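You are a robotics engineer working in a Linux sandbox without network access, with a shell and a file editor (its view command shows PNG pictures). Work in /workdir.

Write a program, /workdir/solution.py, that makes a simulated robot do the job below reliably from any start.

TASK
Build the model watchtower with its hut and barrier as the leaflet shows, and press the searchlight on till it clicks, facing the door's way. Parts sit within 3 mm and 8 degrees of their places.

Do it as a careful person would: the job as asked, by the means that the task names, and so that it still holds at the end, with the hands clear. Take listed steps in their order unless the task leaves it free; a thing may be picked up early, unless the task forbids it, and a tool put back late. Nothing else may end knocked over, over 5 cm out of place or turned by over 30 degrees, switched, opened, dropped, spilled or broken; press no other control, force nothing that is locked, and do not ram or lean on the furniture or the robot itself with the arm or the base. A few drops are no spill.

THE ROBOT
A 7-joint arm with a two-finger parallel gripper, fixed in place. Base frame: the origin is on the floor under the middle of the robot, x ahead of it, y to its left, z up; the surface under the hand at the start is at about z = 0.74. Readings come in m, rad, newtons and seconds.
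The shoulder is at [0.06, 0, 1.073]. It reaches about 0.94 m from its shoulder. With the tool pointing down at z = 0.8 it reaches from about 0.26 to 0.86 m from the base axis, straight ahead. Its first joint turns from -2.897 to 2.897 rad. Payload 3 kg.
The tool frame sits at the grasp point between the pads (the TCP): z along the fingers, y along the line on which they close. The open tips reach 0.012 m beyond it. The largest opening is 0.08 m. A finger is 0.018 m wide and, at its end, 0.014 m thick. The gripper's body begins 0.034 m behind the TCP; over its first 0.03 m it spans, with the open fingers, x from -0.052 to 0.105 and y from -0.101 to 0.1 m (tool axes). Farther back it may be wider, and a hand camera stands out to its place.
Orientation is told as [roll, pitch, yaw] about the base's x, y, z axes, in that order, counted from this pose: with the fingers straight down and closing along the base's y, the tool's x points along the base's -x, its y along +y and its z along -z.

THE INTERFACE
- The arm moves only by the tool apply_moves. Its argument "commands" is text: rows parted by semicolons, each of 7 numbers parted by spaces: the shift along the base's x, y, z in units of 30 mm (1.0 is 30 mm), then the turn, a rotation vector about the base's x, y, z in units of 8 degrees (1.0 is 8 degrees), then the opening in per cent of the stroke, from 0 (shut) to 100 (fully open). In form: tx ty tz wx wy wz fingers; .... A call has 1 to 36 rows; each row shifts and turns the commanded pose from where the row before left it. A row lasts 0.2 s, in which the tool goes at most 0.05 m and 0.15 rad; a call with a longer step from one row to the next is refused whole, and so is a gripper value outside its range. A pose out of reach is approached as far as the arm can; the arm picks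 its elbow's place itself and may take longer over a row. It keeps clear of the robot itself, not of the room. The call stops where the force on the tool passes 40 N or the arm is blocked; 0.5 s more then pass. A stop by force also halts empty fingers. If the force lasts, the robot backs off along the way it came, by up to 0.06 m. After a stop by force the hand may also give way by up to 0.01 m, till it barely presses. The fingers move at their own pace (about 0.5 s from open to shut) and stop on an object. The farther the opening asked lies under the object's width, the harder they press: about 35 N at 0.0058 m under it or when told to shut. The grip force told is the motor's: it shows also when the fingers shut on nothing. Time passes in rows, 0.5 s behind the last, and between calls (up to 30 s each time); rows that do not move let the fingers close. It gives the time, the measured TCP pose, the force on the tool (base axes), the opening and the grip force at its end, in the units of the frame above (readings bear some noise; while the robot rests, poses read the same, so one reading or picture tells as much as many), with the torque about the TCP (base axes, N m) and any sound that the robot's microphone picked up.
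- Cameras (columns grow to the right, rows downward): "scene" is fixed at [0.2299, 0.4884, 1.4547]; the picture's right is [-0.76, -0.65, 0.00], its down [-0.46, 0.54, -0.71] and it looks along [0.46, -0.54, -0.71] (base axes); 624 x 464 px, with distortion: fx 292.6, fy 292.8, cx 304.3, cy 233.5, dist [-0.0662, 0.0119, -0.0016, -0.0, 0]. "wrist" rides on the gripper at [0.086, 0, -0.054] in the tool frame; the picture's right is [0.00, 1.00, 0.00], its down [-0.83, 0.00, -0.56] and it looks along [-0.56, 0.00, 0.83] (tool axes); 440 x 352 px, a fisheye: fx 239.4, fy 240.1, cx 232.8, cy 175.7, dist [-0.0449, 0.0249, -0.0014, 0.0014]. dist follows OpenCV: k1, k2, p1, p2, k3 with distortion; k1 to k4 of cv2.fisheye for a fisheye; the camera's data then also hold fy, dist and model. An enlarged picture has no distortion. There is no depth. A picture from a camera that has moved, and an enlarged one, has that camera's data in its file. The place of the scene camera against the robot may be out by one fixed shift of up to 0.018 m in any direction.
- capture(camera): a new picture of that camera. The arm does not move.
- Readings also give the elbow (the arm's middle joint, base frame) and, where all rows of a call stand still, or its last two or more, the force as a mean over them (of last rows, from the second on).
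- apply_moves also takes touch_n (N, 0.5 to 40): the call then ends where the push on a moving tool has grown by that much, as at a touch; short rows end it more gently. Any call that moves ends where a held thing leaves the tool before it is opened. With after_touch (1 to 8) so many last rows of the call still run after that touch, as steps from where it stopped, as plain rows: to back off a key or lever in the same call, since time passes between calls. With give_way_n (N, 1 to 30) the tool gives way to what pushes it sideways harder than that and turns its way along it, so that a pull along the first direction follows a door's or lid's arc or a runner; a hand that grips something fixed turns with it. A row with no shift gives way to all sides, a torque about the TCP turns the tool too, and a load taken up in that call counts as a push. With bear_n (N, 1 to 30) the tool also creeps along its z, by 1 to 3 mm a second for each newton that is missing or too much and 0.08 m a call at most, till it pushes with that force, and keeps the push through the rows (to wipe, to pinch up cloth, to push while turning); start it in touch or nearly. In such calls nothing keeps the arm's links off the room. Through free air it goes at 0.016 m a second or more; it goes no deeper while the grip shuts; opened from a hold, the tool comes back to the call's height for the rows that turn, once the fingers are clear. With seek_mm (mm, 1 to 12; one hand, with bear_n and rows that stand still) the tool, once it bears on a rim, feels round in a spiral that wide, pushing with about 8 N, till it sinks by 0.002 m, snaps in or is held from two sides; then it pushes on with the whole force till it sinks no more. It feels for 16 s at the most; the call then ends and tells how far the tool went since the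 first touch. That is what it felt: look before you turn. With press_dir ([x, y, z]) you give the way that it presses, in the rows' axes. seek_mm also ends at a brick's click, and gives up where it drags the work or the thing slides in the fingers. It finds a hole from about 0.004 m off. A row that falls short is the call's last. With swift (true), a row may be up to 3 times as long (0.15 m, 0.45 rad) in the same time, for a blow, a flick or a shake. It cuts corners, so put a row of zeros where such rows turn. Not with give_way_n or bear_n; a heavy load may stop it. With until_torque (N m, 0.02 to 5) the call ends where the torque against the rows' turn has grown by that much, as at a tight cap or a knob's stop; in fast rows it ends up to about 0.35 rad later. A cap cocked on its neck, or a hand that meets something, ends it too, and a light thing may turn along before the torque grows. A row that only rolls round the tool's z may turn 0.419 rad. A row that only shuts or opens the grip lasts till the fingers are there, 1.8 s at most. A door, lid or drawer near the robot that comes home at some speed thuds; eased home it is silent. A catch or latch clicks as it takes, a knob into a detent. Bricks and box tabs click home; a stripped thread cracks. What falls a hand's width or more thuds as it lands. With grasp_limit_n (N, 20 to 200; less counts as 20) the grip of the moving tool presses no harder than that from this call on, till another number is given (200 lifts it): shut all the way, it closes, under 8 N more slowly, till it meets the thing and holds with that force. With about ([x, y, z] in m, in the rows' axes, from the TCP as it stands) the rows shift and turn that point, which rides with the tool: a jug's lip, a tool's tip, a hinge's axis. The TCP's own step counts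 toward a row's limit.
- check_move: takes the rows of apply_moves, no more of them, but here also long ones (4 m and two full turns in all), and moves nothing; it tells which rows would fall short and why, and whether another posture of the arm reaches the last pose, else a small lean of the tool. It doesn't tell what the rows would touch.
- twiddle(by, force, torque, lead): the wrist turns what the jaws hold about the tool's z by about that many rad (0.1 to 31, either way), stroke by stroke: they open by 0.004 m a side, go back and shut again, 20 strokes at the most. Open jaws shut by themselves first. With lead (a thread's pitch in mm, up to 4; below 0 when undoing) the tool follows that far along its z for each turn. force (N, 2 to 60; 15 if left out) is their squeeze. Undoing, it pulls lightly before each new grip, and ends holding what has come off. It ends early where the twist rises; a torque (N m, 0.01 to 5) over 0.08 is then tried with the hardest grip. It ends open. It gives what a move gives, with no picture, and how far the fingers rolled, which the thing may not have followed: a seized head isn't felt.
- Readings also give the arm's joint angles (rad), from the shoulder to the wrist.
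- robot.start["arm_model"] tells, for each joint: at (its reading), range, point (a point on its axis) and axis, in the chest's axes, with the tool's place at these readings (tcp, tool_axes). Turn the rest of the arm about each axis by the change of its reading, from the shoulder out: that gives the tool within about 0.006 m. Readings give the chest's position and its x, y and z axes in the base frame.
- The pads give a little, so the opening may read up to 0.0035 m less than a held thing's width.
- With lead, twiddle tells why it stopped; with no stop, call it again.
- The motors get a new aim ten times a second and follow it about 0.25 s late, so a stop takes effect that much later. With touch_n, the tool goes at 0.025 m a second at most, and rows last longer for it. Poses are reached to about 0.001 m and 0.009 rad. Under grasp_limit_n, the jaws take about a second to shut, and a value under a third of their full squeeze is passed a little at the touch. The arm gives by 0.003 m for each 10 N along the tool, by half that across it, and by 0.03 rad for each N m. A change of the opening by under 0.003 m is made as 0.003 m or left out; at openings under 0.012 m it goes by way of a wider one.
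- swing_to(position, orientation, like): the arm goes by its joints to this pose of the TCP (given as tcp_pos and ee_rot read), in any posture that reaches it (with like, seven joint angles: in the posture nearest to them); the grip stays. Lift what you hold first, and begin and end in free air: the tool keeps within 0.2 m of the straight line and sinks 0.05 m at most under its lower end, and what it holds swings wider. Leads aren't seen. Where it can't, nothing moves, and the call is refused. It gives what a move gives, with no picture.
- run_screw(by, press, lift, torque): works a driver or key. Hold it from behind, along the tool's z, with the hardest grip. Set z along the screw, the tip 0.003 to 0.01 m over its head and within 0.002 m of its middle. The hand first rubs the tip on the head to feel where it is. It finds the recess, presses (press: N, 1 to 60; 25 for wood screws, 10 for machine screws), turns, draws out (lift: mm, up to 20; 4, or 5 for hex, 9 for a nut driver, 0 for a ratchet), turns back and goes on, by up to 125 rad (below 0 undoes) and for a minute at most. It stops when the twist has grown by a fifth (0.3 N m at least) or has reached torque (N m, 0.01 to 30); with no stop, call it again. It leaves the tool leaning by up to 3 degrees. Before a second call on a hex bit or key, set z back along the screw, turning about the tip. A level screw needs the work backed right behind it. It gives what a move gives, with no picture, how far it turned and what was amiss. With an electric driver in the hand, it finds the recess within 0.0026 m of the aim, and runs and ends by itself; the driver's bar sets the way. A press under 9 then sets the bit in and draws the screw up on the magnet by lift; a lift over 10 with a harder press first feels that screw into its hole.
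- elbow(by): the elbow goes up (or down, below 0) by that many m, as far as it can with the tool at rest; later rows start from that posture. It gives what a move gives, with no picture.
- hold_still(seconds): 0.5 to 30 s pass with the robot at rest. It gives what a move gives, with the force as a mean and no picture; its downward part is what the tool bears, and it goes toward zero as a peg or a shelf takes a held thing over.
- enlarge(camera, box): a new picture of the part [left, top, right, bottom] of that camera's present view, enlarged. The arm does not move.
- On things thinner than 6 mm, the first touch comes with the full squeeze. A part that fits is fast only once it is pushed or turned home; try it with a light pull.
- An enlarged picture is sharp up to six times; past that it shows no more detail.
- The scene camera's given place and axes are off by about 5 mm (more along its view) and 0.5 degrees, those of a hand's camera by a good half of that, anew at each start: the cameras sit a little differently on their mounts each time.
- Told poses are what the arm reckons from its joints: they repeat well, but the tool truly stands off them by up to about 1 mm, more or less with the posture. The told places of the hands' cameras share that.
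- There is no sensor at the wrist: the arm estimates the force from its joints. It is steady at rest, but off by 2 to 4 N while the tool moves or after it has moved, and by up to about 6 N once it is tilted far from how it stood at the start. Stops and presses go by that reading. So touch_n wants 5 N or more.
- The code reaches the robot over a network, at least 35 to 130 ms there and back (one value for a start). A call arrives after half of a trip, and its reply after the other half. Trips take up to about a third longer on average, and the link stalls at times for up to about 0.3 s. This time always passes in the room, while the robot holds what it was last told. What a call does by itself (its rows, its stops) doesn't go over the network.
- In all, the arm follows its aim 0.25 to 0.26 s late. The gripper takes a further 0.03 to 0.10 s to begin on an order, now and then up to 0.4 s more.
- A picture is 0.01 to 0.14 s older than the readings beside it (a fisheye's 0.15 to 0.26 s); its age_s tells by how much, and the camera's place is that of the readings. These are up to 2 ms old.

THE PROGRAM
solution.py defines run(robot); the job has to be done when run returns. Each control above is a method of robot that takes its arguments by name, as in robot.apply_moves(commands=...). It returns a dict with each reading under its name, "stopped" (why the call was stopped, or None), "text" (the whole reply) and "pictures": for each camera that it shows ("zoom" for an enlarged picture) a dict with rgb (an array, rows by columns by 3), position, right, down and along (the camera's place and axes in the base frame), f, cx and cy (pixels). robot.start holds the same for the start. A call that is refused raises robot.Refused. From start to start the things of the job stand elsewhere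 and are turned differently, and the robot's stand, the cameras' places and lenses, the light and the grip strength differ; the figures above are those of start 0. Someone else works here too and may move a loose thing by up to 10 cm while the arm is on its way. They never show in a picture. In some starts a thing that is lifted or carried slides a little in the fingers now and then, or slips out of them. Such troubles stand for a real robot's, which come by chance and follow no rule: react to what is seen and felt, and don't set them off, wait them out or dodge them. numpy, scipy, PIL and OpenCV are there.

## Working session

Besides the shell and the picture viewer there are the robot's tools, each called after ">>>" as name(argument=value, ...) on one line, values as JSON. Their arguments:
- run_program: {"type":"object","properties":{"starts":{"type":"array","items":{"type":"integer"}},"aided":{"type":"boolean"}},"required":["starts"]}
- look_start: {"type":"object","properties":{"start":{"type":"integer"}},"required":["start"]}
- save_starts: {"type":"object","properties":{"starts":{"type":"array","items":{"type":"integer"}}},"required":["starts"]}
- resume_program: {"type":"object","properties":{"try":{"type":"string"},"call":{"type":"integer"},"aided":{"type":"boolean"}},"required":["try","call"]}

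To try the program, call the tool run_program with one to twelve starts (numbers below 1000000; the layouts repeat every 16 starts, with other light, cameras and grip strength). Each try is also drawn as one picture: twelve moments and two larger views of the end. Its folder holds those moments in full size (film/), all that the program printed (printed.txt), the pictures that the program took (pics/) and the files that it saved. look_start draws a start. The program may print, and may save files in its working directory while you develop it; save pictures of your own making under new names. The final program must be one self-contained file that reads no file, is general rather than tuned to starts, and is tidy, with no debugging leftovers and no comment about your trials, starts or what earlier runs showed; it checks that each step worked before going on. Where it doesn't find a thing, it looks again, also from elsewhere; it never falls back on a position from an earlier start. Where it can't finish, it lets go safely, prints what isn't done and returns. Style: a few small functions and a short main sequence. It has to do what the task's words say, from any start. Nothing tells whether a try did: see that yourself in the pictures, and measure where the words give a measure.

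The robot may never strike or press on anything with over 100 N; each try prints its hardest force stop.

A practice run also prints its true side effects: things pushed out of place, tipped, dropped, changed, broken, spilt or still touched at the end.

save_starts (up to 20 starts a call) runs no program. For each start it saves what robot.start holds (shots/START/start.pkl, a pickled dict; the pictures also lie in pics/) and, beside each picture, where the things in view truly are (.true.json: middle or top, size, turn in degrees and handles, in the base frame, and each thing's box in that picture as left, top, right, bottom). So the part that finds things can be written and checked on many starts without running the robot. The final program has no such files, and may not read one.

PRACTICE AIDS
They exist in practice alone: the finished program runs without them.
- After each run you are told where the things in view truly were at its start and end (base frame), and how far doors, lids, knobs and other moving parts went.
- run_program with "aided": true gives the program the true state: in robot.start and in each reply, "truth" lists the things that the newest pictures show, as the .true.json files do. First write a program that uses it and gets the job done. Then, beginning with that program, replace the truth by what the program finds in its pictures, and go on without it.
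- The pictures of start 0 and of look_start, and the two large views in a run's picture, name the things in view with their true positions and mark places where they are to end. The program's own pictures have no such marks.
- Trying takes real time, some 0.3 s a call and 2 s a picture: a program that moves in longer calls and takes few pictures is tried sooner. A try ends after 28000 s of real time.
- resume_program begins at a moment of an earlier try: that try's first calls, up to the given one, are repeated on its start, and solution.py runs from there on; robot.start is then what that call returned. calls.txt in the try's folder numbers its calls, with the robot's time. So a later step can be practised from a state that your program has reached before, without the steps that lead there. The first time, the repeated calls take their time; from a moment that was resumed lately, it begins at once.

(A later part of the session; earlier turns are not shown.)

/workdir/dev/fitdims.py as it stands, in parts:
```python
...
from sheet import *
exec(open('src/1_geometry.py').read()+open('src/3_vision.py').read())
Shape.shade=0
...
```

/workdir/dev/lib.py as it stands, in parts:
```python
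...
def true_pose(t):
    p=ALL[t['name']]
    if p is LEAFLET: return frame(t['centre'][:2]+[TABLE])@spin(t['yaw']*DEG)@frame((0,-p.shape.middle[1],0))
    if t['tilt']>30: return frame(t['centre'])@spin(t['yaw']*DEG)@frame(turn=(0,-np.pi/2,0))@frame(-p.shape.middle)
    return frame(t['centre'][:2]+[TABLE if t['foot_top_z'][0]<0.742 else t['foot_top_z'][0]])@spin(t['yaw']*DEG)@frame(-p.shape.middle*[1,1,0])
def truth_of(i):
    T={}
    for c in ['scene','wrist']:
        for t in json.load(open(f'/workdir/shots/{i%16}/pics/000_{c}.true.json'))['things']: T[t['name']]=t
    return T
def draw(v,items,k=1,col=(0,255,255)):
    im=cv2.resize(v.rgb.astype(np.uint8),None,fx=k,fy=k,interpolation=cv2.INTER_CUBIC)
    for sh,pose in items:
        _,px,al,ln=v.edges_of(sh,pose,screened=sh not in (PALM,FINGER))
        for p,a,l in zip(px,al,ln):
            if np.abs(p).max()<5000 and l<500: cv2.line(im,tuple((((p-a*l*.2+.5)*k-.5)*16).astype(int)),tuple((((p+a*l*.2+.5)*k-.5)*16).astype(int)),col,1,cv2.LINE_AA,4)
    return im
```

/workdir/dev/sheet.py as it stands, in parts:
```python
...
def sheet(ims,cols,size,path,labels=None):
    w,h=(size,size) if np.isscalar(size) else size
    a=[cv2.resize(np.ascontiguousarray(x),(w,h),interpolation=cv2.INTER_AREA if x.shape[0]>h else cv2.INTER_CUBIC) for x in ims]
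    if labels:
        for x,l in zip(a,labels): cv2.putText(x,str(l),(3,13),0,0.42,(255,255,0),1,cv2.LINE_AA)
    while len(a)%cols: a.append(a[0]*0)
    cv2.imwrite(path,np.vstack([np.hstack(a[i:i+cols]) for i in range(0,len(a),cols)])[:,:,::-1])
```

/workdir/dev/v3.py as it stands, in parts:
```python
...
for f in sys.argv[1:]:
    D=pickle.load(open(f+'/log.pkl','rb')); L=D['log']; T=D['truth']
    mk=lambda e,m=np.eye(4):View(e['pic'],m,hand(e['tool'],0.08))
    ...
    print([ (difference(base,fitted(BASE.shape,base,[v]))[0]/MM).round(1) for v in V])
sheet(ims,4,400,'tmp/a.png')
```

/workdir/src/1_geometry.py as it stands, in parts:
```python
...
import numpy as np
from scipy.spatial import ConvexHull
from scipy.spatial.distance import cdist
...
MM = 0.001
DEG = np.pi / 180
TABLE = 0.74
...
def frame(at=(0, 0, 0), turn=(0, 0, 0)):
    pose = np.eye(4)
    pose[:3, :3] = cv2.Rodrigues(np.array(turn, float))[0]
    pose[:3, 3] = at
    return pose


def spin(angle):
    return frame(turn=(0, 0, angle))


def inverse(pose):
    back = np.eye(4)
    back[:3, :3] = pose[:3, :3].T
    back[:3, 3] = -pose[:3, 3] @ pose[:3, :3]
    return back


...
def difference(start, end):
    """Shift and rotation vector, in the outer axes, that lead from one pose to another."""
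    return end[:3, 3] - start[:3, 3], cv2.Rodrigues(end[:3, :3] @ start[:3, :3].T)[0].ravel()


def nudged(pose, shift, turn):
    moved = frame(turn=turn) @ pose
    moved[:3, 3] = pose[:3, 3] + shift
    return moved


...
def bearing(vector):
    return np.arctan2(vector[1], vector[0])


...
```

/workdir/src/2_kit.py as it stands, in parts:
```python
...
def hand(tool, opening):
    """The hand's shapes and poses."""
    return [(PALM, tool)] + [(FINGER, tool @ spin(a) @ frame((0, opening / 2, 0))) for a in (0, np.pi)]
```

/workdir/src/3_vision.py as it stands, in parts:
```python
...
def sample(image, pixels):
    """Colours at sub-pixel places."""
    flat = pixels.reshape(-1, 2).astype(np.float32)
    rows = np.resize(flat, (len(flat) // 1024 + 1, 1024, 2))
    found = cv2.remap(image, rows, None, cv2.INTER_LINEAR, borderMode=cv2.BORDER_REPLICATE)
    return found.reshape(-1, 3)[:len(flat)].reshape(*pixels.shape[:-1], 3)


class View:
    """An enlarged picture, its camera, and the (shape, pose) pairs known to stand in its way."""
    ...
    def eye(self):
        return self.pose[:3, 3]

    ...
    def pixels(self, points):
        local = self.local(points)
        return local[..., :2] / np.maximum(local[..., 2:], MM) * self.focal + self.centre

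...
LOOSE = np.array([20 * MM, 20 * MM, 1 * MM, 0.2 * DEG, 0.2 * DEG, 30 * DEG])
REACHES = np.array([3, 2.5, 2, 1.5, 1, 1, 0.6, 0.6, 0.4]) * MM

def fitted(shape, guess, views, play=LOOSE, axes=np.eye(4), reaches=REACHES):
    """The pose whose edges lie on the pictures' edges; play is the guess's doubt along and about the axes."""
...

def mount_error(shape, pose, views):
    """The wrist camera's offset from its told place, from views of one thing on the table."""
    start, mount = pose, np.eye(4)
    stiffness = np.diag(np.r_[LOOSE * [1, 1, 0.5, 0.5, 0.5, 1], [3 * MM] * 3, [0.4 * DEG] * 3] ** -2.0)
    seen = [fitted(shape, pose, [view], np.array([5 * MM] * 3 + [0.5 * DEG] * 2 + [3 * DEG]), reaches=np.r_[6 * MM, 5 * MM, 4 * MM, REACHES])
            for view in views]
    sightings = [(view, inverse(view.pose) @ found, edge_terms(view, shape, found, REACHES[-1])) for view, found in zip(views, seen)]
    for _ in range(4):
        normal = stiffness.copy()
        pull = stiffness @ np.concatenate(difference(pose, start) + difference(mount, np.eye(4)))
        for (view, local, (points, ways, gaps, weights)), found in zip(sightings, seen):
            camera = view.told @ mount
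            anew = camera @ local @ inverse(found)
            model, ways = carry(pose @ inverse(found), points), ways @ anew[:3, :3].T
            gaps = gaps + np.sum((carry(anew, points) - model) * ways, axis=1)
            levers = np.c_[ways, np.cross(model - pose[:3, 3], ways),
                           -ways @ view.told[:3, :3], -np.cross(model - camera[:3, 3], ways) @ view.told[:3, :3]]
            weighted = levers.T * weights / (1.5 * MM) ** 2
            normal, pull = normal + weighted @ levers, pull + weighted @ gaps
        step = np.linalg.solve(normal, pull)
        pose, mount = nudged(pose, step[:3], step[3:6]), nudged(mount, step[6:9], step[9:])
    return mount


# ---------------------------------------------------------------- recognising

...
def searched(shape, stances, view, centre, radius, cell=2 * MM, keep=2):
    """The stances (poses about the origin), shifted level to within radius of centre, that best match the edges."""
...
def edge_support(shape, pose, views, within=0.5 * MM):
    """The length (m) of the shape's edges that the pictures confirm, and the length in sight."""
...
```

```bash
cd /workdir && cat dev/sheet.py && cd dev && cd .. && PYTHONPATH=dev python dev/v3.py runs/008_start19 runs/008_start22 runs/008_start23 runs/008_start28 runs/008_start29 runs/008_start31; ls runs/008_start19 runs/008_start19/pics | head -30; python -c "
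import json
for t in json.load(open('/workdir/shots/0/pics/000_scene.true.json'))['things']: print(t)
"
```

```text
import cv2,numpy as np
def sheet(ims,cols,size,path,labels=None):
    w,h=(size,size) if np.isscalar(size) else size
    a=[cv2.resize(np.ascontiguousarray(x),(w,h),interpolation=cv2.INTER_AREA if x.shape[0]>h else cv2.INTER_CUBIC) for x in ims]
    if labels:
        for x,l in zip(a,labels): cv2.putText(x,str(l),(3,13),0,0.42,(255,255,0),1,cv2.LINE_AA)
    while len(a)%cols: a.append(a[0]*0)
    cv2.imwrite(path,np.vstack([np.hstack(a[i:i+cols]) for i in range(0,len(a),cols)])[:,:,::-1])
runs/008_start19:
calls.txt
film
film.png
log.pkl
pics
printed.txt
solution.py

runs/008_start19/pics:
000_scene.json
000_scene.png
000_wrist.json
000_wrist.png
002_zoom.json
002_zoom.png
005_zoom.json
005_zoom.png
007_zoom.json
007_zoom.png
010_zoom.json
010_zoom.png
012_zoom.json
012_zoom.png
015_zoom.json
015_zoom.png
017_zoom.json
017_zoom.png
021_zoom.json
021_zoom.png
{'name': 'tower base', 'centre': [0.659, 0.323, 0.755], 'size': [0.17, 0.13, 0.03], 'yaw': -87.0, 'tilt': 0, 'foot_top_z': [0.74, 0.77], 'box': [173, 275, 256, 352]}
{'name': 'door storey', 'centre': [0.787, 0.382, 0.77], 'size': [0.044, 0.044, 0.06], 'yaw': 105.0, 'tilt': 0, 'foot_top_z': [0.74, 0.8], 'box': [153, 281, 183, 309]}
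{'name': 'slit storey', 'centre': [0.783, 0.498, 0.763], 'size': [0.044, 0.044, 0.046], 'yaw': -30.0, 'tilt': 0, 'foot_top_z': [0.74, 0.786], 'box': [118, 312, 144, 340]}
{'name': 'window storey', 'centre': [0.592, 0.113, 0.766], 'size': [0.044, 0.044, 0.053], 'yaw': -86.0, 'tilt': 0, 'foot_top_z': [0.74, 0.793], 'box': [277, 260, 299, 286]}
{'name': 'tower ledge', 'centre': [0.501, 0.142, 0.751], 'size': [0.058, 0.058, 0.022], 'yaw': -23.0, 'tilt': 0, 'foot_top_z': [0.74, 0.762], 'box': [292, 287, 320, 314]}
{'name': 'lookout cabin', 'centre': [0.699, 0.48, 0.762], 'size': [0.054, 0.054, 0.044], 'yaw': 34.0, 'tilt': 0, 'foot_top_z': [0.74, 0.784], 'box': [136, 328, 173, 358]}
{'name': 'railed roof', 'centre': [0.76, 0.163, 0.752], 'size': [0.058, 0.058, 0.024], 'yaw': -86.0, 'tilt': 0, 'foot_top_z': [0.74, 0.764], 'box': [224, 246, 251, 269]}
{'name': 'door stair', 'centre': [0.583, 0.47, 0.749], 'size': [0.024, 0.024, 0.018], 'yaw': 14.0, 'tilt': 0, 'foot_top_z': [0.74, 0.758], 'box': [178, 366, 196, 382]}
{'name': 'sentry hut', 'centre': [0.519, 0.354, 0.764], 'size': [0.034, 0.034, 0.049], 'yaw': 60.0, 'tilt': 0, 'foot_top_z': [0.74, 0.789], 'box': [232, 339, 252, 364]}
{'name': 'pointed roof', 'centre': [0.769, 0.272, 0.751], 'size': [0.042, 0.042, 0.023], 'yaw': 83.0, 'tilt': 0, 'foot_top_z': [0.74, 0.763], 'box': [197, 269, 217, 287]}
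{'name': 'striped barrier', 'centre': [0.65, 0.12, 0.752], 'size': [0.076, 0.022, 0.024], 'yaw': -86.0, 'tilt': 0, 'foot_top_z': [0.74, 0.764], 'box': [263, 254, 283, 277]}
{'name': 'searchlight', 'centre': [0.422, 0.04, 0.75], 'size': [0.02, 0.023, 0.038], 'yaw': -114.0, 'tilt': 90, 'foot_top_z': [0.74, 0.76], 'box': [346, 285, 357, 299]}Traceback (most recent call last):
  File "/workdir/dev/v3.py", line 1, in <module>
    from lib import *
  File "/workdir/dev/lib.py", line 3, in <module>
    from sheet import sheet
  File "/workdir/dev/sheet.py", line 1, in <module>
    import cv2,numpy as np
ModuleNotFoundError: No module named 'cv2'
```

View /workdir/start0/pics/000_scene.png

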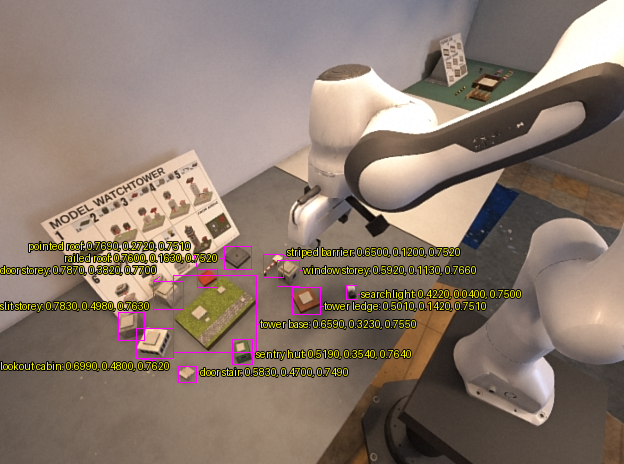

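```bash
cd /workdir && echo $PYTHONPATH; python dev/v3.py runs/008_start19 runs/008_start22 runs/008_start23 runs/008_start28 runs/008_start29 runs/008_start31 2>&1 | cut -c1-260
```

```text
0.3443868160247803 [(array([4.2, 0.5]), array([2.23, 2.83])), (array([ 11.4, 179.9]), array([1.61, 2.76])), (array([37.1, 90.1]), array([1.22, 2.61])), (array([28.5, 89.8]), array([0.91, 2.63]))]
0.29720425605773926 [(array([0.841, 0.15 ]), np.float64(-90.1), array([1.06, 1.44])), (array([0.872, 0.114]), np.float64(-76.8), array([0.69, 1.44])), (array([0.813, 0.185]), np.float64(-105.5), array([0.75, 1.75]))]
mount [-0.0005 -0.0002 -0.003 ] [-0.05  0.13 -0.02]
[0.6539 0.1198 0.7406] [0.652, 0.12, 0.755]
[array([-0.1, -0.3,  0.1]), array([-0.1, -0.1, -0.1]), array([-0.3,  0.1,  0.8]), array([-0.4,  1.1, -1.1]), array([-1.1,  0.3, -0.8])]
0.3635845184326172 [(array([8.5, 0.5]), array([2.39, 2.76])), (array([  6.7, 179.6]), array([1.51, 2.82])), (array([32.2, 89.7]), array([1.22, 2.65])), (array([24.6, 90.5]), array([1.31, 2.63]))]
0.2886528968811035 [(array([0.841, 0.527]), np.float64(-87.6), array([1.04, 1.81])), (array([0.834, 0.448]), np.float64(-85.6), array([0.69, 1.51])), (array([0.788, 0.753]), np.float64(-100.1), array([0.52, 1.59]))]
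mount [-0.0005  0.0033 -0.0059] [ 0.08 -0.09  1.1 ]
[0.5362 0.4537 0.7371] [0.532, 0.447, 0.755]
[array([ 1.9, -0.8, -1.1]), array([ 1. , -0.6, -0. ]), array([-0.4, -0.7,  5.1]), array([-0.2,  0.8, -0.4]), array([ 0. , -0.2,  0. ])]
0.39172959327697754 [(array([3.3, 1.2]), array([2.49, 3.05])), (array([  3.4, 179.4]), array([1.22, 3.01])), (array([31.3, 88.9]), array([1.19, 3.04])), (array([26.4, 89. ]), array([1.19, 3.  ]))]
0.32697343826293945 [(array([0.835, 0.158]), np.float64(-90.8), array([1.31, 1.43])), (array([0.852, 0.122]), np.float64(-76.4), array([0.66, 1.45])), (array([0.907, 0.244]), np.float64(-108.4), array([0.6 , 1.67]))]
mount [-0.0016  0.0003 -0.0033] [-0.15  0.3   0.04]
[0.5153 0.0296 0.7401] [0.516, 0.029, 0.755]
[array([ 0.2, -0.1, -0.3]), array([ 0.5, -0.7, -0.4]), array([-0.4, -0.1,  0.4]), array([ 0.1, -0.1,  0.5]), array([ 0.2, -0.1,  0.3])]
0.35758543014526367 [(array([5.5, 0.6]), array([2.24, 2.84])), (array([  3.1, 179.6]), array([1.16, 2.78])), (array([27.8, 93.3]), array([0.86, 2.64])), (array([56.3, 94.8]), array([0.83, 2.56]))]
0.300762414932251 [(array([0.829, 0.166]), np.float64(-87.4), array([1.23, 1.26])), (array([0.827, 0.257]), np.float64(-91.2), array([0.68, 1.49])), (array([0.835, 0.126]), np.float64(-62.4), array([0.66, 1.73]))]
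mount [-0.0016 -0.0001 -0.0028] [-0.5  -0.08  0.31]
[0.5189 0.2549 0.7369] [0.522, 0.255, 0.755]
[array([ 1.6, -0.3,  2.6]), array([ 4.6, -1.7, -2.4]), array([ 1.4, -0.6,  3.1]), array([1.6, 0.2, 2.1]), array([ 0.8, -0.4,  1.2])]
0.37811708450317383 [(array([3.6, 0.7]), array([1.92, 2.78])), (array([  3.9, 179.7]), array([1.7 , 2.71])), (array([35. , 89.7]), array([1.17, 2.77])), (array([28. , 93.5]), array([0.83, 2.52]))]
0.2949187755584717 [(array([0.521, 0.726]), np.float64(-44.9), array([1.3 , 1.44])), (array([0.571, 0.731]), np.float64(-32.1), array([0.64, 1.43])), (array([0.599, 0.687]), np.float64(-10.1), array([0.65, 1.7 ]))]
mount [-0.0007  0.0005  0.    ] [-0.12  0.42  0.18]
[0.3962 0.5824 0.7392] [0.397, 0.583, 0.755]
[array([0. , 0.2, 0.1]), array([-0.6,  0.4,  0. ]), array([-0.4, -0.1,  0.5]), array([-0.5,  0.5,  0.3]), array([-0.3,  0.8,  0.3])]
0.382343053817749 [(array([5.3, 0.4]), array([2.38, 3.06])), (array([  5.1, 179.9]), array([2.06, 3.02])), (array([ 45.9, 172. ]), array([0.95, 2.74])), (array([25., 90.]), array([1.45, 2.99]))]
0.2937428951263428 [(array([0.837, 0.322]), np.float64(-90.8), array([1.12, 1.41])), (array([0.87 , 0.297]), np.float64(-78.2), array([0.64, 1.44])), (array([0.901, 0.409]), np.float64(-106.1), array([0.67, 1.67]))]
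mount [-0.0001  0.0054 -0.0003] [ 0.52  0.27 -0.47]
[0.7101 0.2561 0.7375] [0.707, 0.252, 0.755]
[array([-0.2, -0.5,  0.5]), array([-2.7, -0.1,  1.9]), array([ 0.6, -0. , -0.9]), array([-0.3,  0.3,  0. ]), array([-1.2, -0.2, -1.6])]
```

```bash
cd /workdir && cat > dev/s1.py <<'E'
from lib import *
ims=[]
for i in range(16):
    S=pickle.load(open(f'shots/{i}/start.pkl','rb')); ims.append(S['pictures']['scene']['rgb'])
sheet(ims,4,(468,348),'tmp/b.png',list(range(16)))
E
python dev/s1.py
```

```text
(no output)
```

```bash
cd /workdir && cat > dev/v4.py <<'E'
from lib import *
ims=[]
for f in sys.argv[1:]:
    D=pickle.load(open(f+'/log.pkl','rb')); L=D['log']; T=D['truth']
    mk=lambda e,m=np.eye(4):View(e['pic'],m,hand(e['tool'],0.08))
    tp=true_pose(T['tower base'])
    for e in [e for e in L if e['tag']=='calib']:
        v=mk(e)
        q=fitted(BASE.shape, tp, [v], np.array([5 * MM] * 3 + [0.5 * DEG] * 2 + [3 * DEG]), reaches=np.r_[6 * MM, 5 * MM, 4 * MM, REACHES])
        d=difference(tp,q)
        print(f, (d[0]/MM).round(1),(d[1]/DEG).round(2), 'cam',(d[0]@v.pose[:3,:3]/MM).round(1), np.round(edge_support(BASE.shape,q,[v]),2), e['pic'].get('age_s'))
        ims.append(draw(v,[(BASE.shape,q)]))
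sheet(ims,5,400,'tmp/a.png')
E
python dev/v4.py runs/008_start22 runs/008_start28 runs/008_start31; python - <<'E'
import sys; sys.path.insert(0,'/workdir/dev')
from lib import *
S={}
for i in range(16):
    for n,t in truth_of(i).items(): S.setdefault(n,set()).add(tuple(t['size']))
print(S)
E
```

```text
runs/008_start22 [ 1.6 -1.6 -1.4] [ 0.23 -0.35  0.64] cam [-0.6  0.2  2.6] [1.71 2.78] 0.194
runs/008_start22 [ 6.   5.7 -1. ] [ 0.01 -0.03  0.29] cam [3.3 2.8 7.2] [2.01 2.48] 0.2
runs/008_start22 [ 3.   5.8 -4.1] [ 0.16 -0.06  0.31] cam [2.5 4.2 6. ] [2.27 2.8 ] 0.201
runs/008_start22 [-0.6  1.5  1.3] [-1.23  0.57  0.9 ] cam [-0.5  2.   0.4] [1.61 2.73] 0.198
runs/008_start22 [-2.  -4.8 -3.1] [ 0.06 -0.82  0.32] cam [3.1 1.5 5. ] [1.74 2.83] 0.185
runs/008_start28 [ 0.   0.6 -4.1] [ 0.01  0.65 -0.37] cam [ 0.5 -3.4  2.2] [2.06 2.76] 0.22
runs/008_start28 [ 0.5  0.9 -3.8] [-0.22  0.62 -0.59] cam [ 1.  -3.2  2.1] [1.83 2.69] 0.201
runs/008_start28 [-3.8  0.3 -3.1] [-0.55  1.13 -0.36] cam [ 1.9 -4.2  1.7] [2.17 2.91] 0.201
runs/008_start28 [-3.2 -0.3 -4.6] [-0.12 -0.19 -0.43] cam [ 3.  -2.9  3.8] [1.91 2.48] 0.225
runs/008_start28 [-0.1 -2.2 -3.8] [ 0.28 -0.59 -0.41] cam [ 2.  -1.7  3.5] [2.44 2.8 ] 0.201
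runs/008_start31 [-0.1  0.5  1.1] [ 0.99 -1.15  0.54] cam [ 0.1  0.6 -1.1] [1.79 2.73] 0.167
runs/008_start31 [ 5.7  1.7 -1.9] [ 0.17  0.4  -0.16] cam [1.8 1.1 5.9] [1.81 2.64] 0.186
runs/008_start31 [ 1.1  2.4 -3.7] [ 0.24  0.98 -0.2 ] cam [1.9 0.4 4.1] [2.01 2.86] 0.2
runs/008_start31 [-3.4  4.  -3.5] [ 0.12 -0.04 -0.1 ] cam [1.9 0.3 6.1] [2.31 2.72] 0.171
runs/008_start31 [-2.8 -2.2 -4.2] [-0.24 -0.39 -0.1 ] cam [1.7 0.1 5.2] [2.44 2.73] 0.189
{'tower base': {(0.17, 0.13, 0.03)}, 'door storey': {(0.044, 0.044, 0.06)}, 'slit storey': {(0.044, 0.044, 0.046)}, 'window storey': {(0.044, 0.044, 0.053)}, 'tower ledge': {(0.058, 0.058, 0.022)}, 'lookout cabin': {(0.054, 0.054, 0.044)}, 'railed roof': {(0.058, 0.058, 0.024)}, 'door stair': {(0.024, 0.024, 0.018)}, 'sentry hut': {(0.034, 0.034, 0.049)}, 'pointed roof': {(0.042, 0.042, 0.023)}, 'striped barrier': {(0.076, 0.022, 0.024)}, 'searchlight': {(0.02, 0.023, 0.038)}}
```

View /workdir/tmp/a.png

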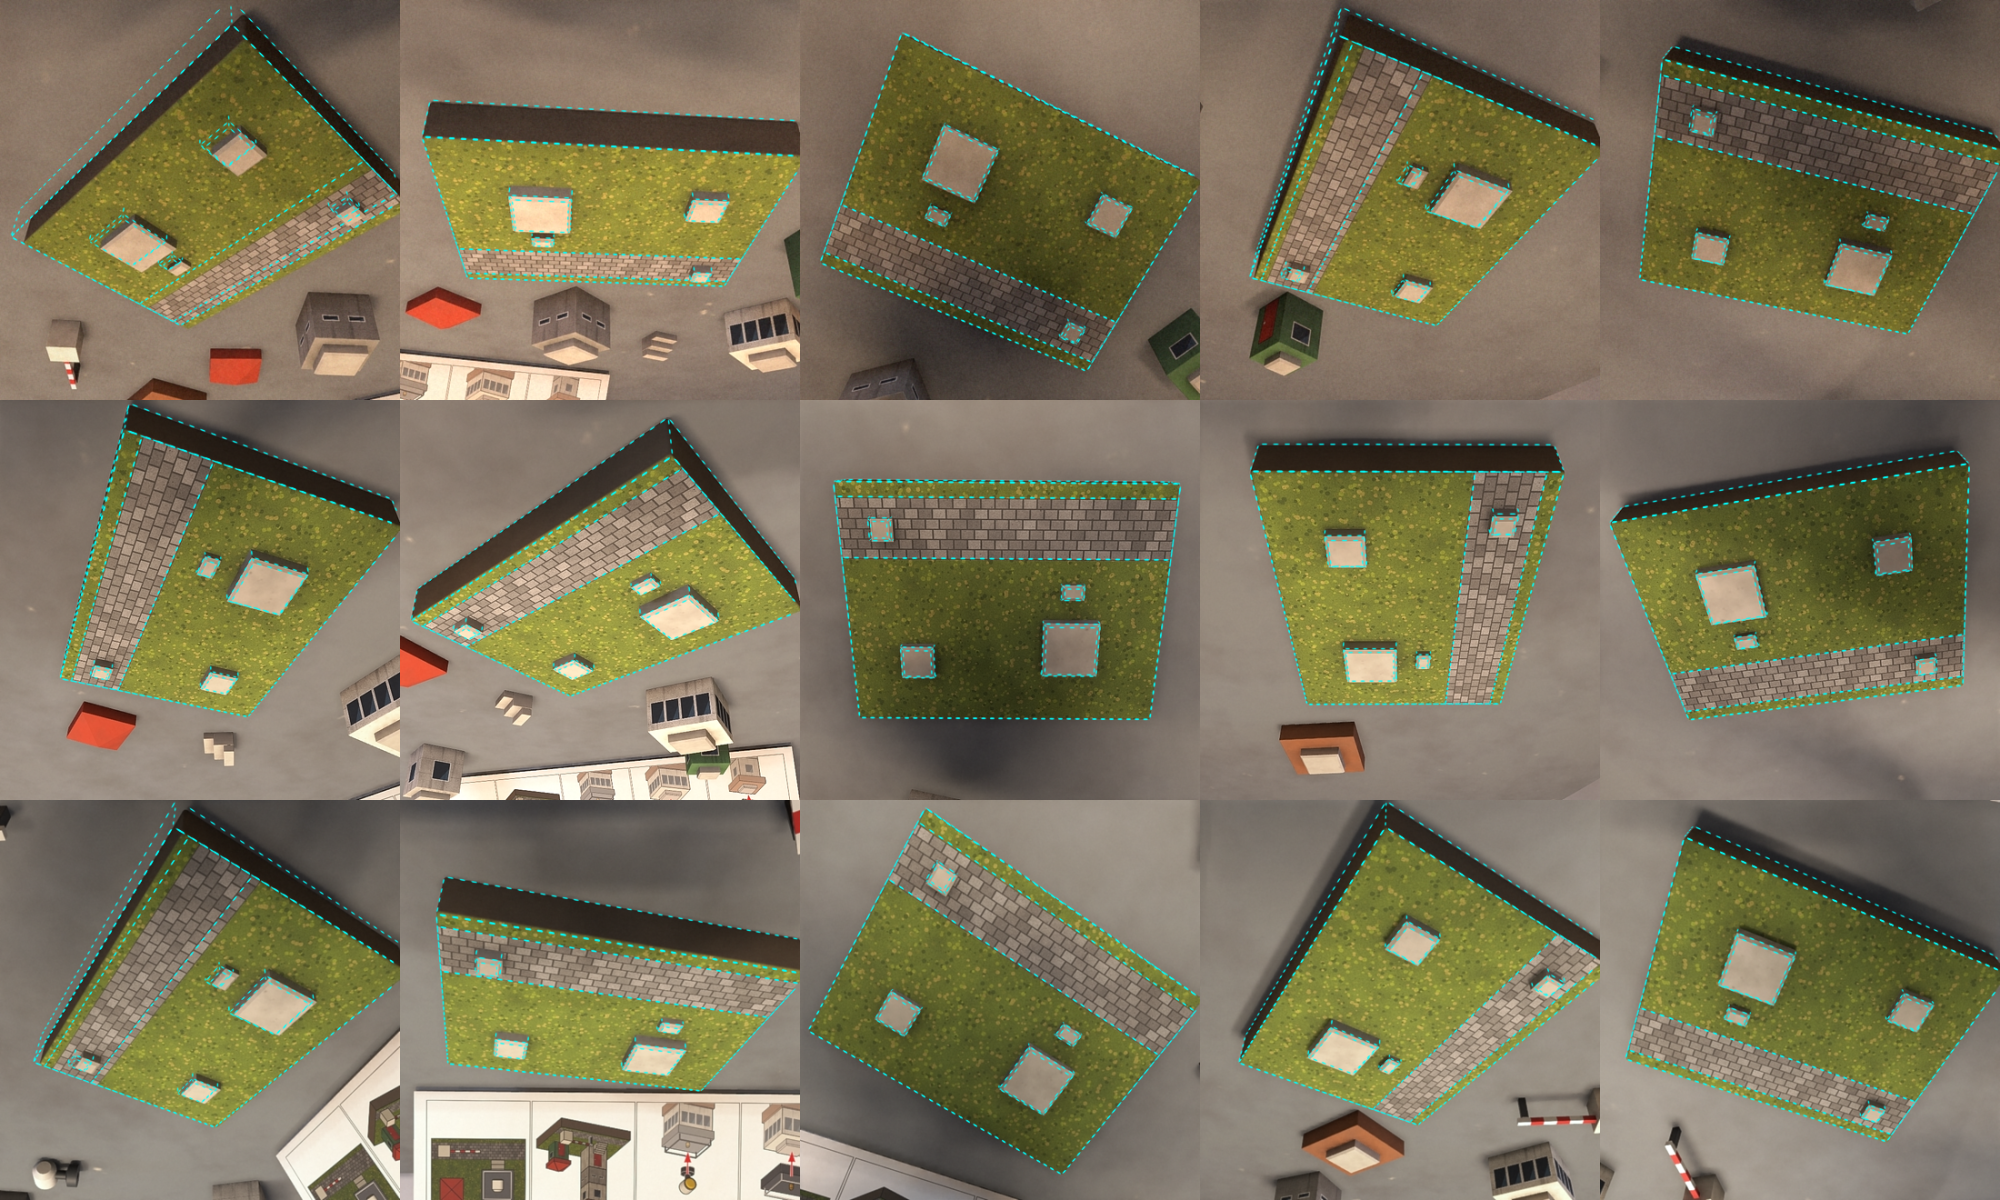

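```bash
cd /workdir && python - <<'E'
import re
s=open('src/3_vision.py').read()
a=s.index('def mount_error'); b=s.index('# ---------------------------------------------------------------- recognising')
s=s[:a].rstrip()+'\n\n\n'+s[b:]
s=s.replace('''REACHES = np.array''','''FREE = np.array([8 * MM, 8 * MM, 8 * MM, 2 * DEG, 2 * DEG, 5 * DEG])
REACHES = np.array''')
s+='''

def match(shape, pose, views, within=0.5 * MM):
    """The share of the edges in sight that the pictures confirm."""
    confirmed, total = edge_support(shape, pose, views, within)
    return confirmed / (total + 0.01)


def relocated(shape, guess, views, radius, play=LOOSE, turns=(0,)):
    """The best fit within a level shift of radius from the guess."""
    turned = [spin(turn) @ frame((*-guess[:2, 3], 0)) @ guess for turn in turns]
    found = searched(shape, turned, views[-1], guess[:3, 3], radius, max(2 * MM, shape.radius / 35), 3)
    return max((fitted(shape, pose, views, play) for pose in [guess] + found), key=lambda p: match(shape, p, views))


def mount_error(shape, pose, views):
    """The wrist camera's offset from its told place, from views of one thing that lies on the table."""
    sightings = []
    for view in views:
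        seen = relocated(shape, pose, [view], 25 * MM, FREE, np.arange(-3, 4) * DEG)
        seen = fitted(shape, seen, [view], FREE)
        if match(shape, seen, [view]) > 0.65:
            sightings.append((view.told, inverse(view.pose) @ seen))

    def misfits(x):
        thing, mount = frame((x[0], x[1], TABLE)) @ spin(x[2]), frame(x[3:6], x[6:])
        gaps = [difference(thing, told @ mount @ local) for told, local in sightings]
        return np.concatenate([np.r_[shift / (0.5 * MM), turn / (0.25 * DEG)] for shift, turn in gaps]
                              + [x[3:6] / (3 * MM), x[6:] / (0.35 * DEG)])

    x = least_squares(misfits, np.r_[pose[:2, 3], bearing(pose[:, 0]), np.zeros(6)], loss="soft_l1", f_scale=2).x
    return frame(x[3:6], x[6:]), frame((x[0], x[1], TABLE)) @ spin(x[2]), misfits(x)
'''
open('src/3_vision.py','w').write(s)
s=open('src/1_geometry.py').read()
s=s.replace('from scipy.spatial import ConvexHull','from scipy.optimize import least_squares\nfrom scipy.spatial import ConvexHull')
open('src/1_geometry.py','w').write(s)
E
cat > dev/v4.py <<'E'
from lib import *
np.set_printoptions(suppress=True,linewidth=200)
for f in sorted(glob.glob('runs/008*')):
    D=pickle.load(open(f+'/log.pkl','rb')); L=D['log']; T=D['truth']
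    mk=lambda e,m=np.eye(4):View(e['pic'],m,hand(e['tool'],0.08))
    tp=true_pose(T['tower base'])
    V=[mk(e) for e in L if e['tag']=='calib']; t=time.time()
    m,q,r=mount_error(BASE.shape,nudged(tp,[.004,-.004,0],[0,0,.01]),V)
    print(f,round(time.time()-t,1),'mount',(m[:3,3]/MM).round(1),(difference(np.eye(4),m)[1]/DEG).round(2),'base err',(difference(tp,q)[0]/MM).round(1))
    print((r[:-6].reshape(-1,6)*([.5]*3+[.25]*3)).round(2))
    D['mount']=m; D['base']=q; pickle.dump(D,open(f+'/log.pkl','wb'))
E
python dev/v4.py
```

```text
runs/008_start19 0.6 mount [ 0.5 -2.2 -3.3] [-0.36 -0.06  0.15] base err [1.4 0.1 0. ]
[[ 0.31 -0.16  0.22 -0.01  0.18 -0.01]
 [-0.32 -0.15  1.84  0.14  0.85  0.16]
 [-0.    0.5  -0.82  0.61  0.09 -0.1 ]
 [ 0.02 -0.14 -0.12  0.07 -0.13 -0.05]]
runs/008_start22 0.6 mount [-2.7 -2.2 -5.6] [ 0.04 -0.11  0.09] base err [1.9 0.7 0. ]
[[ 0.44 -0.2   0.02  0.11 -0.07  0.18]
 [-0.4   0.03 -0.45  0.03  0.01 -0.07]
 [ 0.01 -0.02  0.17  0.14 -0.12 -0.03]
 [-0.04  0.19  0.16 -0.04 -0.52 -0.07]]
runs/008_start23 0.6 mount [-1.2  0.2 -2.6] [-0.3   0.07  0.24] base err [ 0.2 -0.9  0. ]
[[-0.86  0.14 -0.16 -0.02 -0.03  0.03]
 [ 0.15 -0.43 -0.17 -0.51  0.02 -0.2 ]
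 [-0.32  2.22  0.89 -0.24  0.44  0.09]
 [ 1.37 -0.85 -0.1   0.15 -0.21  0.06]]
runs/008_start28 0.6 mount [-2.  -0.1 -3.2] [-0.58  0.01  0.34] base err [-1.3 -0.4  0. ]
[[-0.21  0.1   0.06 -0.22  0.18  0.08]
 [ 0.46 -0.11 -0.   -0.1   0.04 -0.1 ]
 [-0.23 -0.19  0.76 -0.26  0.92 -0.  ]
 [-0.11  0.56 -0.7   0.29  0.27  0.03]
 [ 0.12 -0.3   0.18 -0.08 -0.14 -0.01]]
runs/008_start29 0.6 mount [ 0.1  0.6 -0.5] [-0.16  0.24  0.46] base err [-1.  -0.2  0. ]
[[ 0.22 -0.07 -0.25 -0.55  0.24 -0.02]
 [-0.16 -0.2   0.07  0.02  0.23  0.  ]
 [-0.06  0.28  0.25  0.03 -0.18  0.01]]
runs/008_start31 0.6 mount [-0.3 -1.8 -5.5] [-0.25 -0.33  0.14] base err [0.2 0.  0. ]
[[ 0.33 -0.23  0.21 -0.25  0.24  0.05]
 [ 0.51 -0.18  0.2   0.13  0.16 -0.07]
 [-0.81 -0.26  1.34  0.18  0.91  0.01]
 [-0.37  0.46 -0.65  0.4  -0.05 -0.02]
 [ 0.21  0.24 -0.11 -0.1  -0.14  0.03]]
```

```bash
cd /workdir && cat > dev/v5.py <<'E'
from lib import *
np.set_printoptions(suppress=True,linewidth=200)
ims=[];lab=[]
for f in sorted(glob.glob('runs/008*')):
    D=pickle.load(open(f+'/log.pkl','rb')); L=D['log']; T=D['truth']
    mk=lambda e,m=np.eye(4):View(e['pic'],m,hand(e['tool'],0.08))
    tp=true_pose(T['tower base'])
    for k,e in enumerate([e for e in L if e['tag']=='calib']):
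        v=mk(e)
        s=relocated(BASE.shape, nudged(tp,[.004,-.004,0],[0,0,.01]), [v], 25 * MM, FREE, np.arange(-3, 4) * DEG); s=fitted(BASE.shape,s,[v],FREE)
        d=difference(tp,s); m=match(BASE.shape,s,[v])
        print(f,k,round(m,2),(d[0]@v.pose[:3,:3]/MM).round(1),(d[1]/DEG).round(2))
        if (m<0.66 or abs(d[1]).max()>0.8*DEG) and len(ims)<6: ims.append(draw(v,[(BASE.shape,s)],2)); lab.append(f+str(k))
sheet(ims,3,660,'tmp/a.png',lab)
E
python dev/v5.py
```

```text
runs/008_start19 0 0.62 [1.3 1.3 3.5] [ 0.07  0.46 -0.26]
runs/008_start19 1 0.72 [0.5 1.2 4.2] [ 0.07  0.55 -0.36]
runs/008_start19 2 0.7 [-0.5  1.9  1.8] [ 0.07  1.21 -0.15]
runs/008_start19 3 0.79 [-1.7 -0.1  3.8] [ 0.26 -0.06 -0.44]
runs/008_start19 4 0.87 [-0.2 -0.9  2.3] [ 0.12 -0.5  -0.37]
runs/008_start22 0 0.85 [4.7 3.5 6.9] [ 0.1  -0.1   0.56]
runs/008_start22 1 0.81 [3.3 2.8 7.2] [ 0.02 -0.03  0.31]
runs/008_start22 2 0.81 [2.5 4.2 6.1] [ 0.22 -0.1   0.33]
runs/008_start22 3 0.71 [1.3 2.2 5.1] [-0.02 -0.5   0.31]
runs/008_start22 4 0.6 [3.1 1.5 4.9] [ 0.09 -0.95  0.32]
runs/008_start23 0 0.85 [-0.3 -1.6  2.8] [0.17 0.3  1.06]
runs/008_start23 1 0.68 [-0.2 -1.4  3.3] [-0.52  0.41  0.79]
runs/008_start23 2 0.63 [ 0.3 -1.9  1.7] [-0.84  0.92  1.09]
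runs/008_start23 3 0.67 [ 0.7 -0.2  2.9] [-0.52  0.2   1.12]
runs/008_start23 4 0.7 [ 2.2 -3.2  1.4] [ 0.31 -0.54  1.15]
runs/008_start28 0 0.74 [ 0.4 -3.4  2. ] [-0.01  0.78 -0.38]
runs/008_start28 1 0.7 [ 1.  -3.2  2.1] [-0.25  0.68 -0.6 ]
runs/008_start28 2 0.73 [ 1.9 -4.2  1.5] [-0.64  1.38 -0.36]
runs/008_start28 3 0.77 [ 2.9 -2.9  3.8] [-0.11 -0.23 -0.43]
runs/008_start28 4 0.87 [ 2.  -1.7  3.4] [ 0.29 -0.64 -0.4 ]
runs/008_start29 0 0.66 [-2.1 -2.  -0. ] [-1.    0.51 -0.59]
runs/008_start29 1 0.64 [-0.9 -2.3 -0.8] [-0.58  0.42 -0.38]
runs/008_start29 2 0.64 [-0.9 -2.3 -0.8] [-1.15  0.64 -0.37]
runs/008_start29 3 0.78 [-0.7 -0.9  0.8] [ 0.35 -0.18 -0.57]
runs/008_start29 4 0.78 [-2.5 -0.7  0.4] [ 0.42  0.01 -0.34]
runs/008_start31 0 0.65 [2.4 0.9 5.5] [ 0.01  0.23 -0.04]
runs/008_start31 1 0.68 [1.8 1.1 5.9] [ 0.17  0.41 -0.15]
runs/008_start31 2 0.7 [2.  0.4 3.9] [ 0.33  1.23 -0.18]
runs/008_start31 3 0.85 [1.9 0.3 6.1] [ 0.14 -0.03 -0.11]
runs/008_start31 4 0.89 [1.8 0.1 5.2] [-0.24 -0.42 -0.11]
```

View /workdir/tmp/a.png

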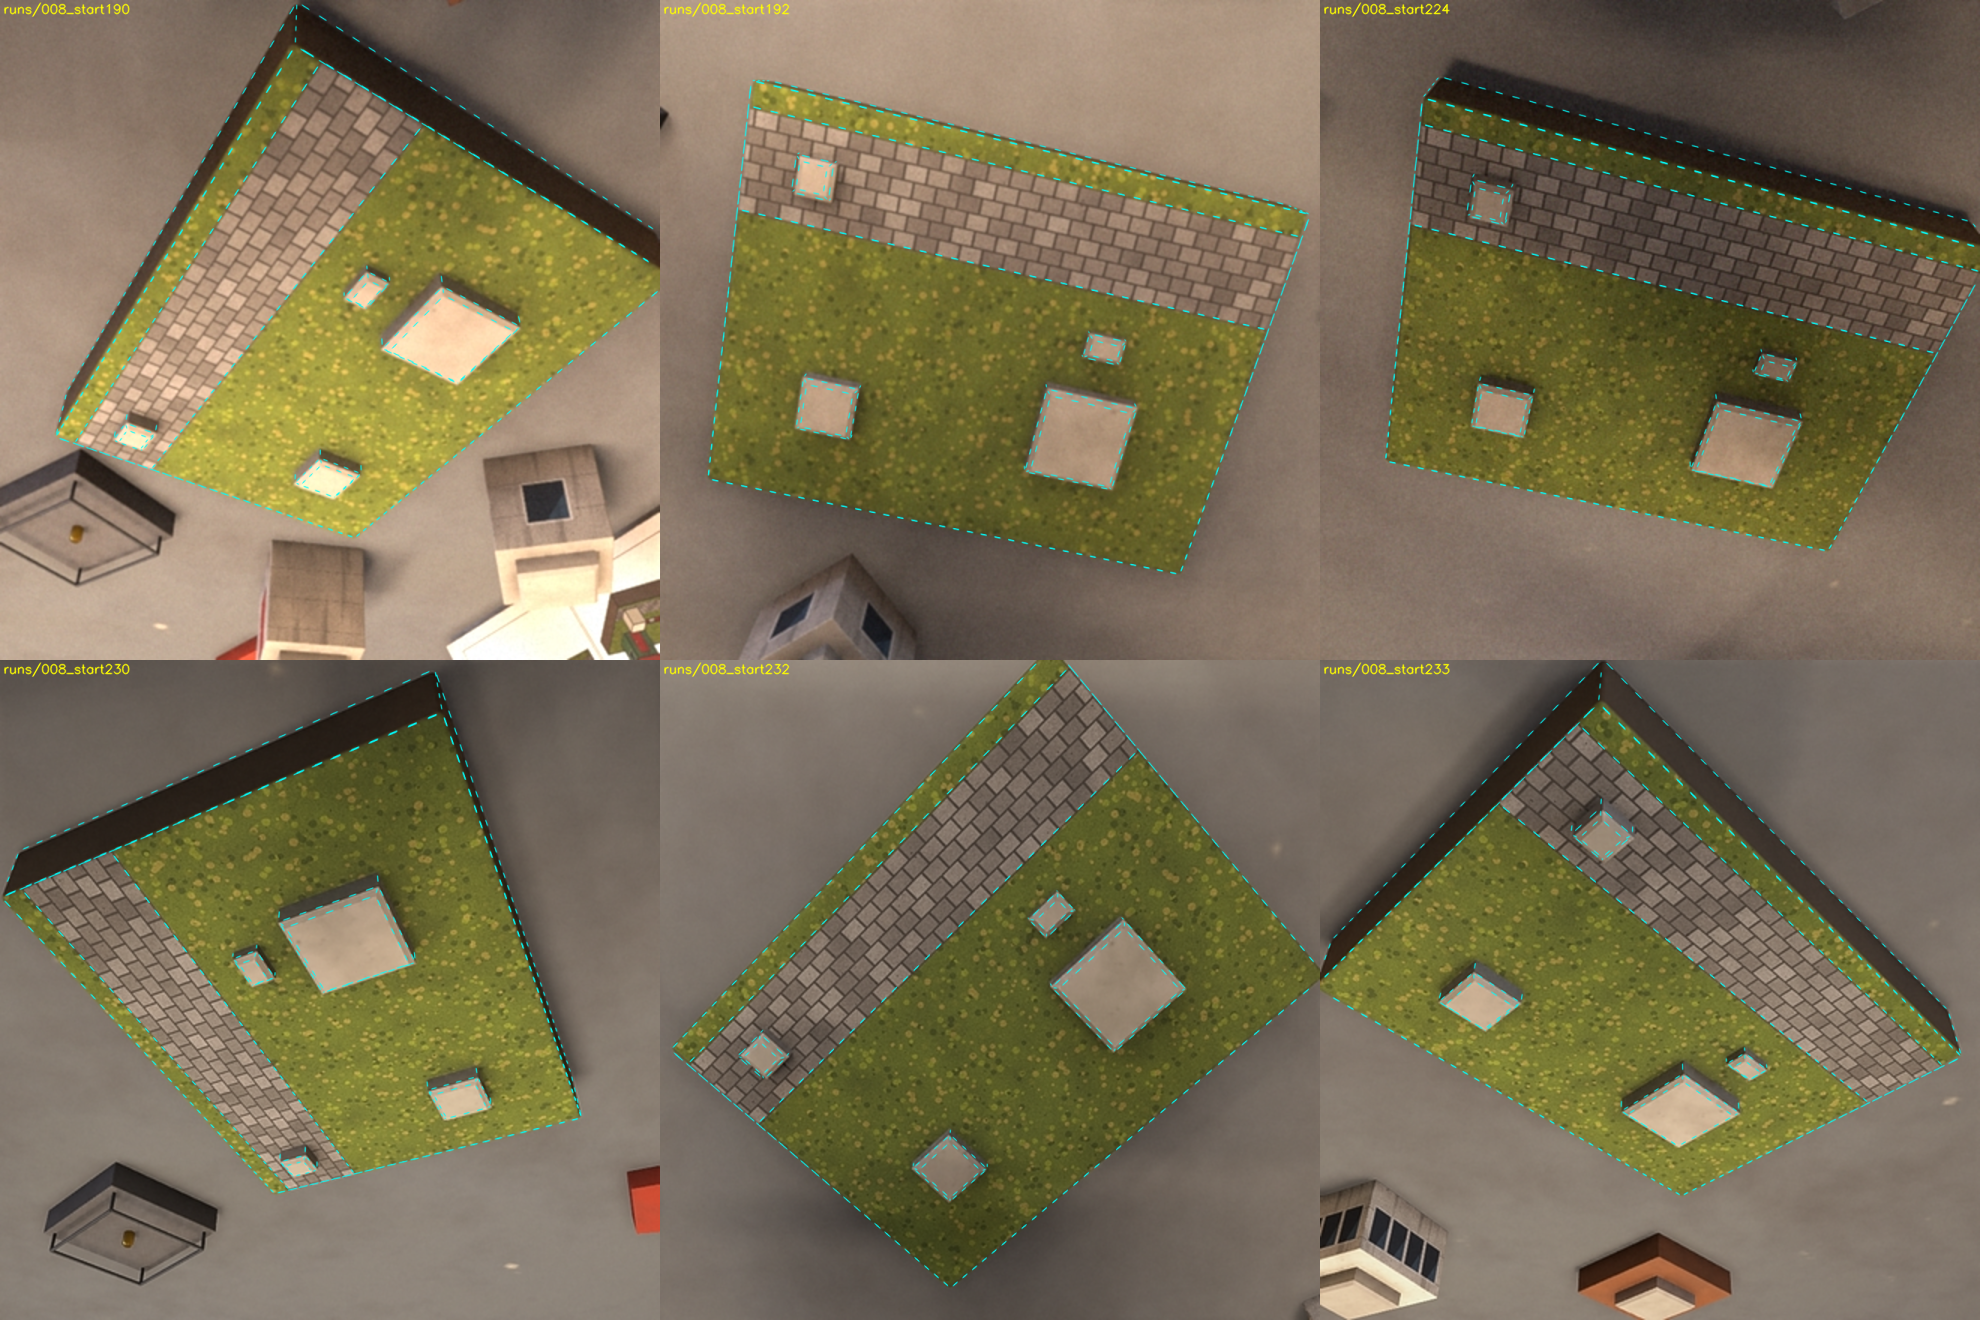

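```bash
cd /workdir && cat > dev/v6.py <<'E'
from lib import *
import lib
np.set_printoptions(suppress=True,linewidth=200)
old=View.nearest_edges
def make(p):
    def nearest_edges(self, pixels, along, lengths, reach):
        if not hasattr(self,'light'): self.light=cv2.GaussianBlur(((self.rgb+1)/256)**p,(0,0),0.8)
        steps = np.arange(-np.ceil(reach) - 2, np.ceil(reach) + 3)
        taps = np.linspace(-0.4, 0.4, 5)[:, None] * (along * lengths[:, None])[:, None, None]
        across = steps[:, None, None] * (along @ [[0, 1], [-1, 0]])[:, None, None]
        profile = sample(self.light, pixels[:, None, None] + across + taps).mean(2)
        slope = np.linalg.norm(profile[:, 2:] - profile[:, :-2], axis=2)
        tone=np.log(profile**(1/p)*256+24)
        con=np.linalg.norm(tone[:, 2:] - tone[:, :-2], axis=2)[:,1:-1]
        before, here, after = slope[:, :-2], slope[:, 1:-1], slope[:, 2:]
        peaks = np.where((here >= before) & (here > after), con, 0)
        best = np.argmax(np.sqrt(peaks) * np.exp(-(steps[2:-2] / reach) ** 2), axis=1)
        before, here, after, peak = (a[np.arange(len(best)), best] for a in (before, here, after, peaks))
        return steps[2:-2][best] + (after - before) / np.maximum(4 * here - 2 * (before + after), 1e-9) * (peak > 0), peak
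    return nearest_edges
for name,fn in [('log',old),('1',make(1)),('1.6',make(1.6)),('2.2',make(2.2))]:
  View.nearest_edges=fn; R=[];M=[];Z=[]
  for f in sorted(glob.glob('runs/008*')):
    D=pickle.load(open(f+'/log.pkl','rb')); L=D['log']; T=D['truth']
    mk=lambda e,m=np.eye(4):View(e['pic'],m,hand(e['tool'],0.08))
    tp=true_pose(T['tower base'])
    V=[mk(e) for e in L if e['tag']=='calib']; t=time.time()
    m,q,r=mount_error(BASE.shape,nudged(tp,[.004,-.004,0],[0,0,.01]),V)
    R.append(r[:-6].reshape(-1,6)*([.5]*3+[.25]*3)); Z.append(m[2,3]/MM)
    V=[mk(e,m) for e in L if e['tag']=='calib']
    M+=[match(BASE.shape,fitted(BASE.shape,q,[v],FREE),[v]) for v in V]
  R=np.vstack(R); print(name,len(R),np.sqrt((R**2).mean(0)).round(2),np.mean(M).round(3),np.round(Z,1))
E
sed -i 's/if match(shape, seen, \[view\]) > 0.65:/if match(shape, seen, [view]) > 0.55:/' src/3_vision.py; python dev/v6.py
```

```text
log 30 [0.44 0.52 0.56 0.29 0.41 0.08] 0.738 [-3.3 -5.8 -2.5 -3.2 -0.4 -5.5]
1 30 [0.44 0.52 0.55 0.25 0.35 0.07] 0.752 [-3.1 -5.8 -2.5 -3.1 -0.2 -5.4]
1.6 30 [0.46 0.53 0.57 0.22 0.33 0.07] 0.761 [-3.  -5.8 -2.4 -3.1 -0.1 -5.4]
2.2 29 [0.49 0.55 0.6  0.2  0.33 0.08] 0.765 [-3.  -5.9 -2.4 -3.1  0.1 -5.4]
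```

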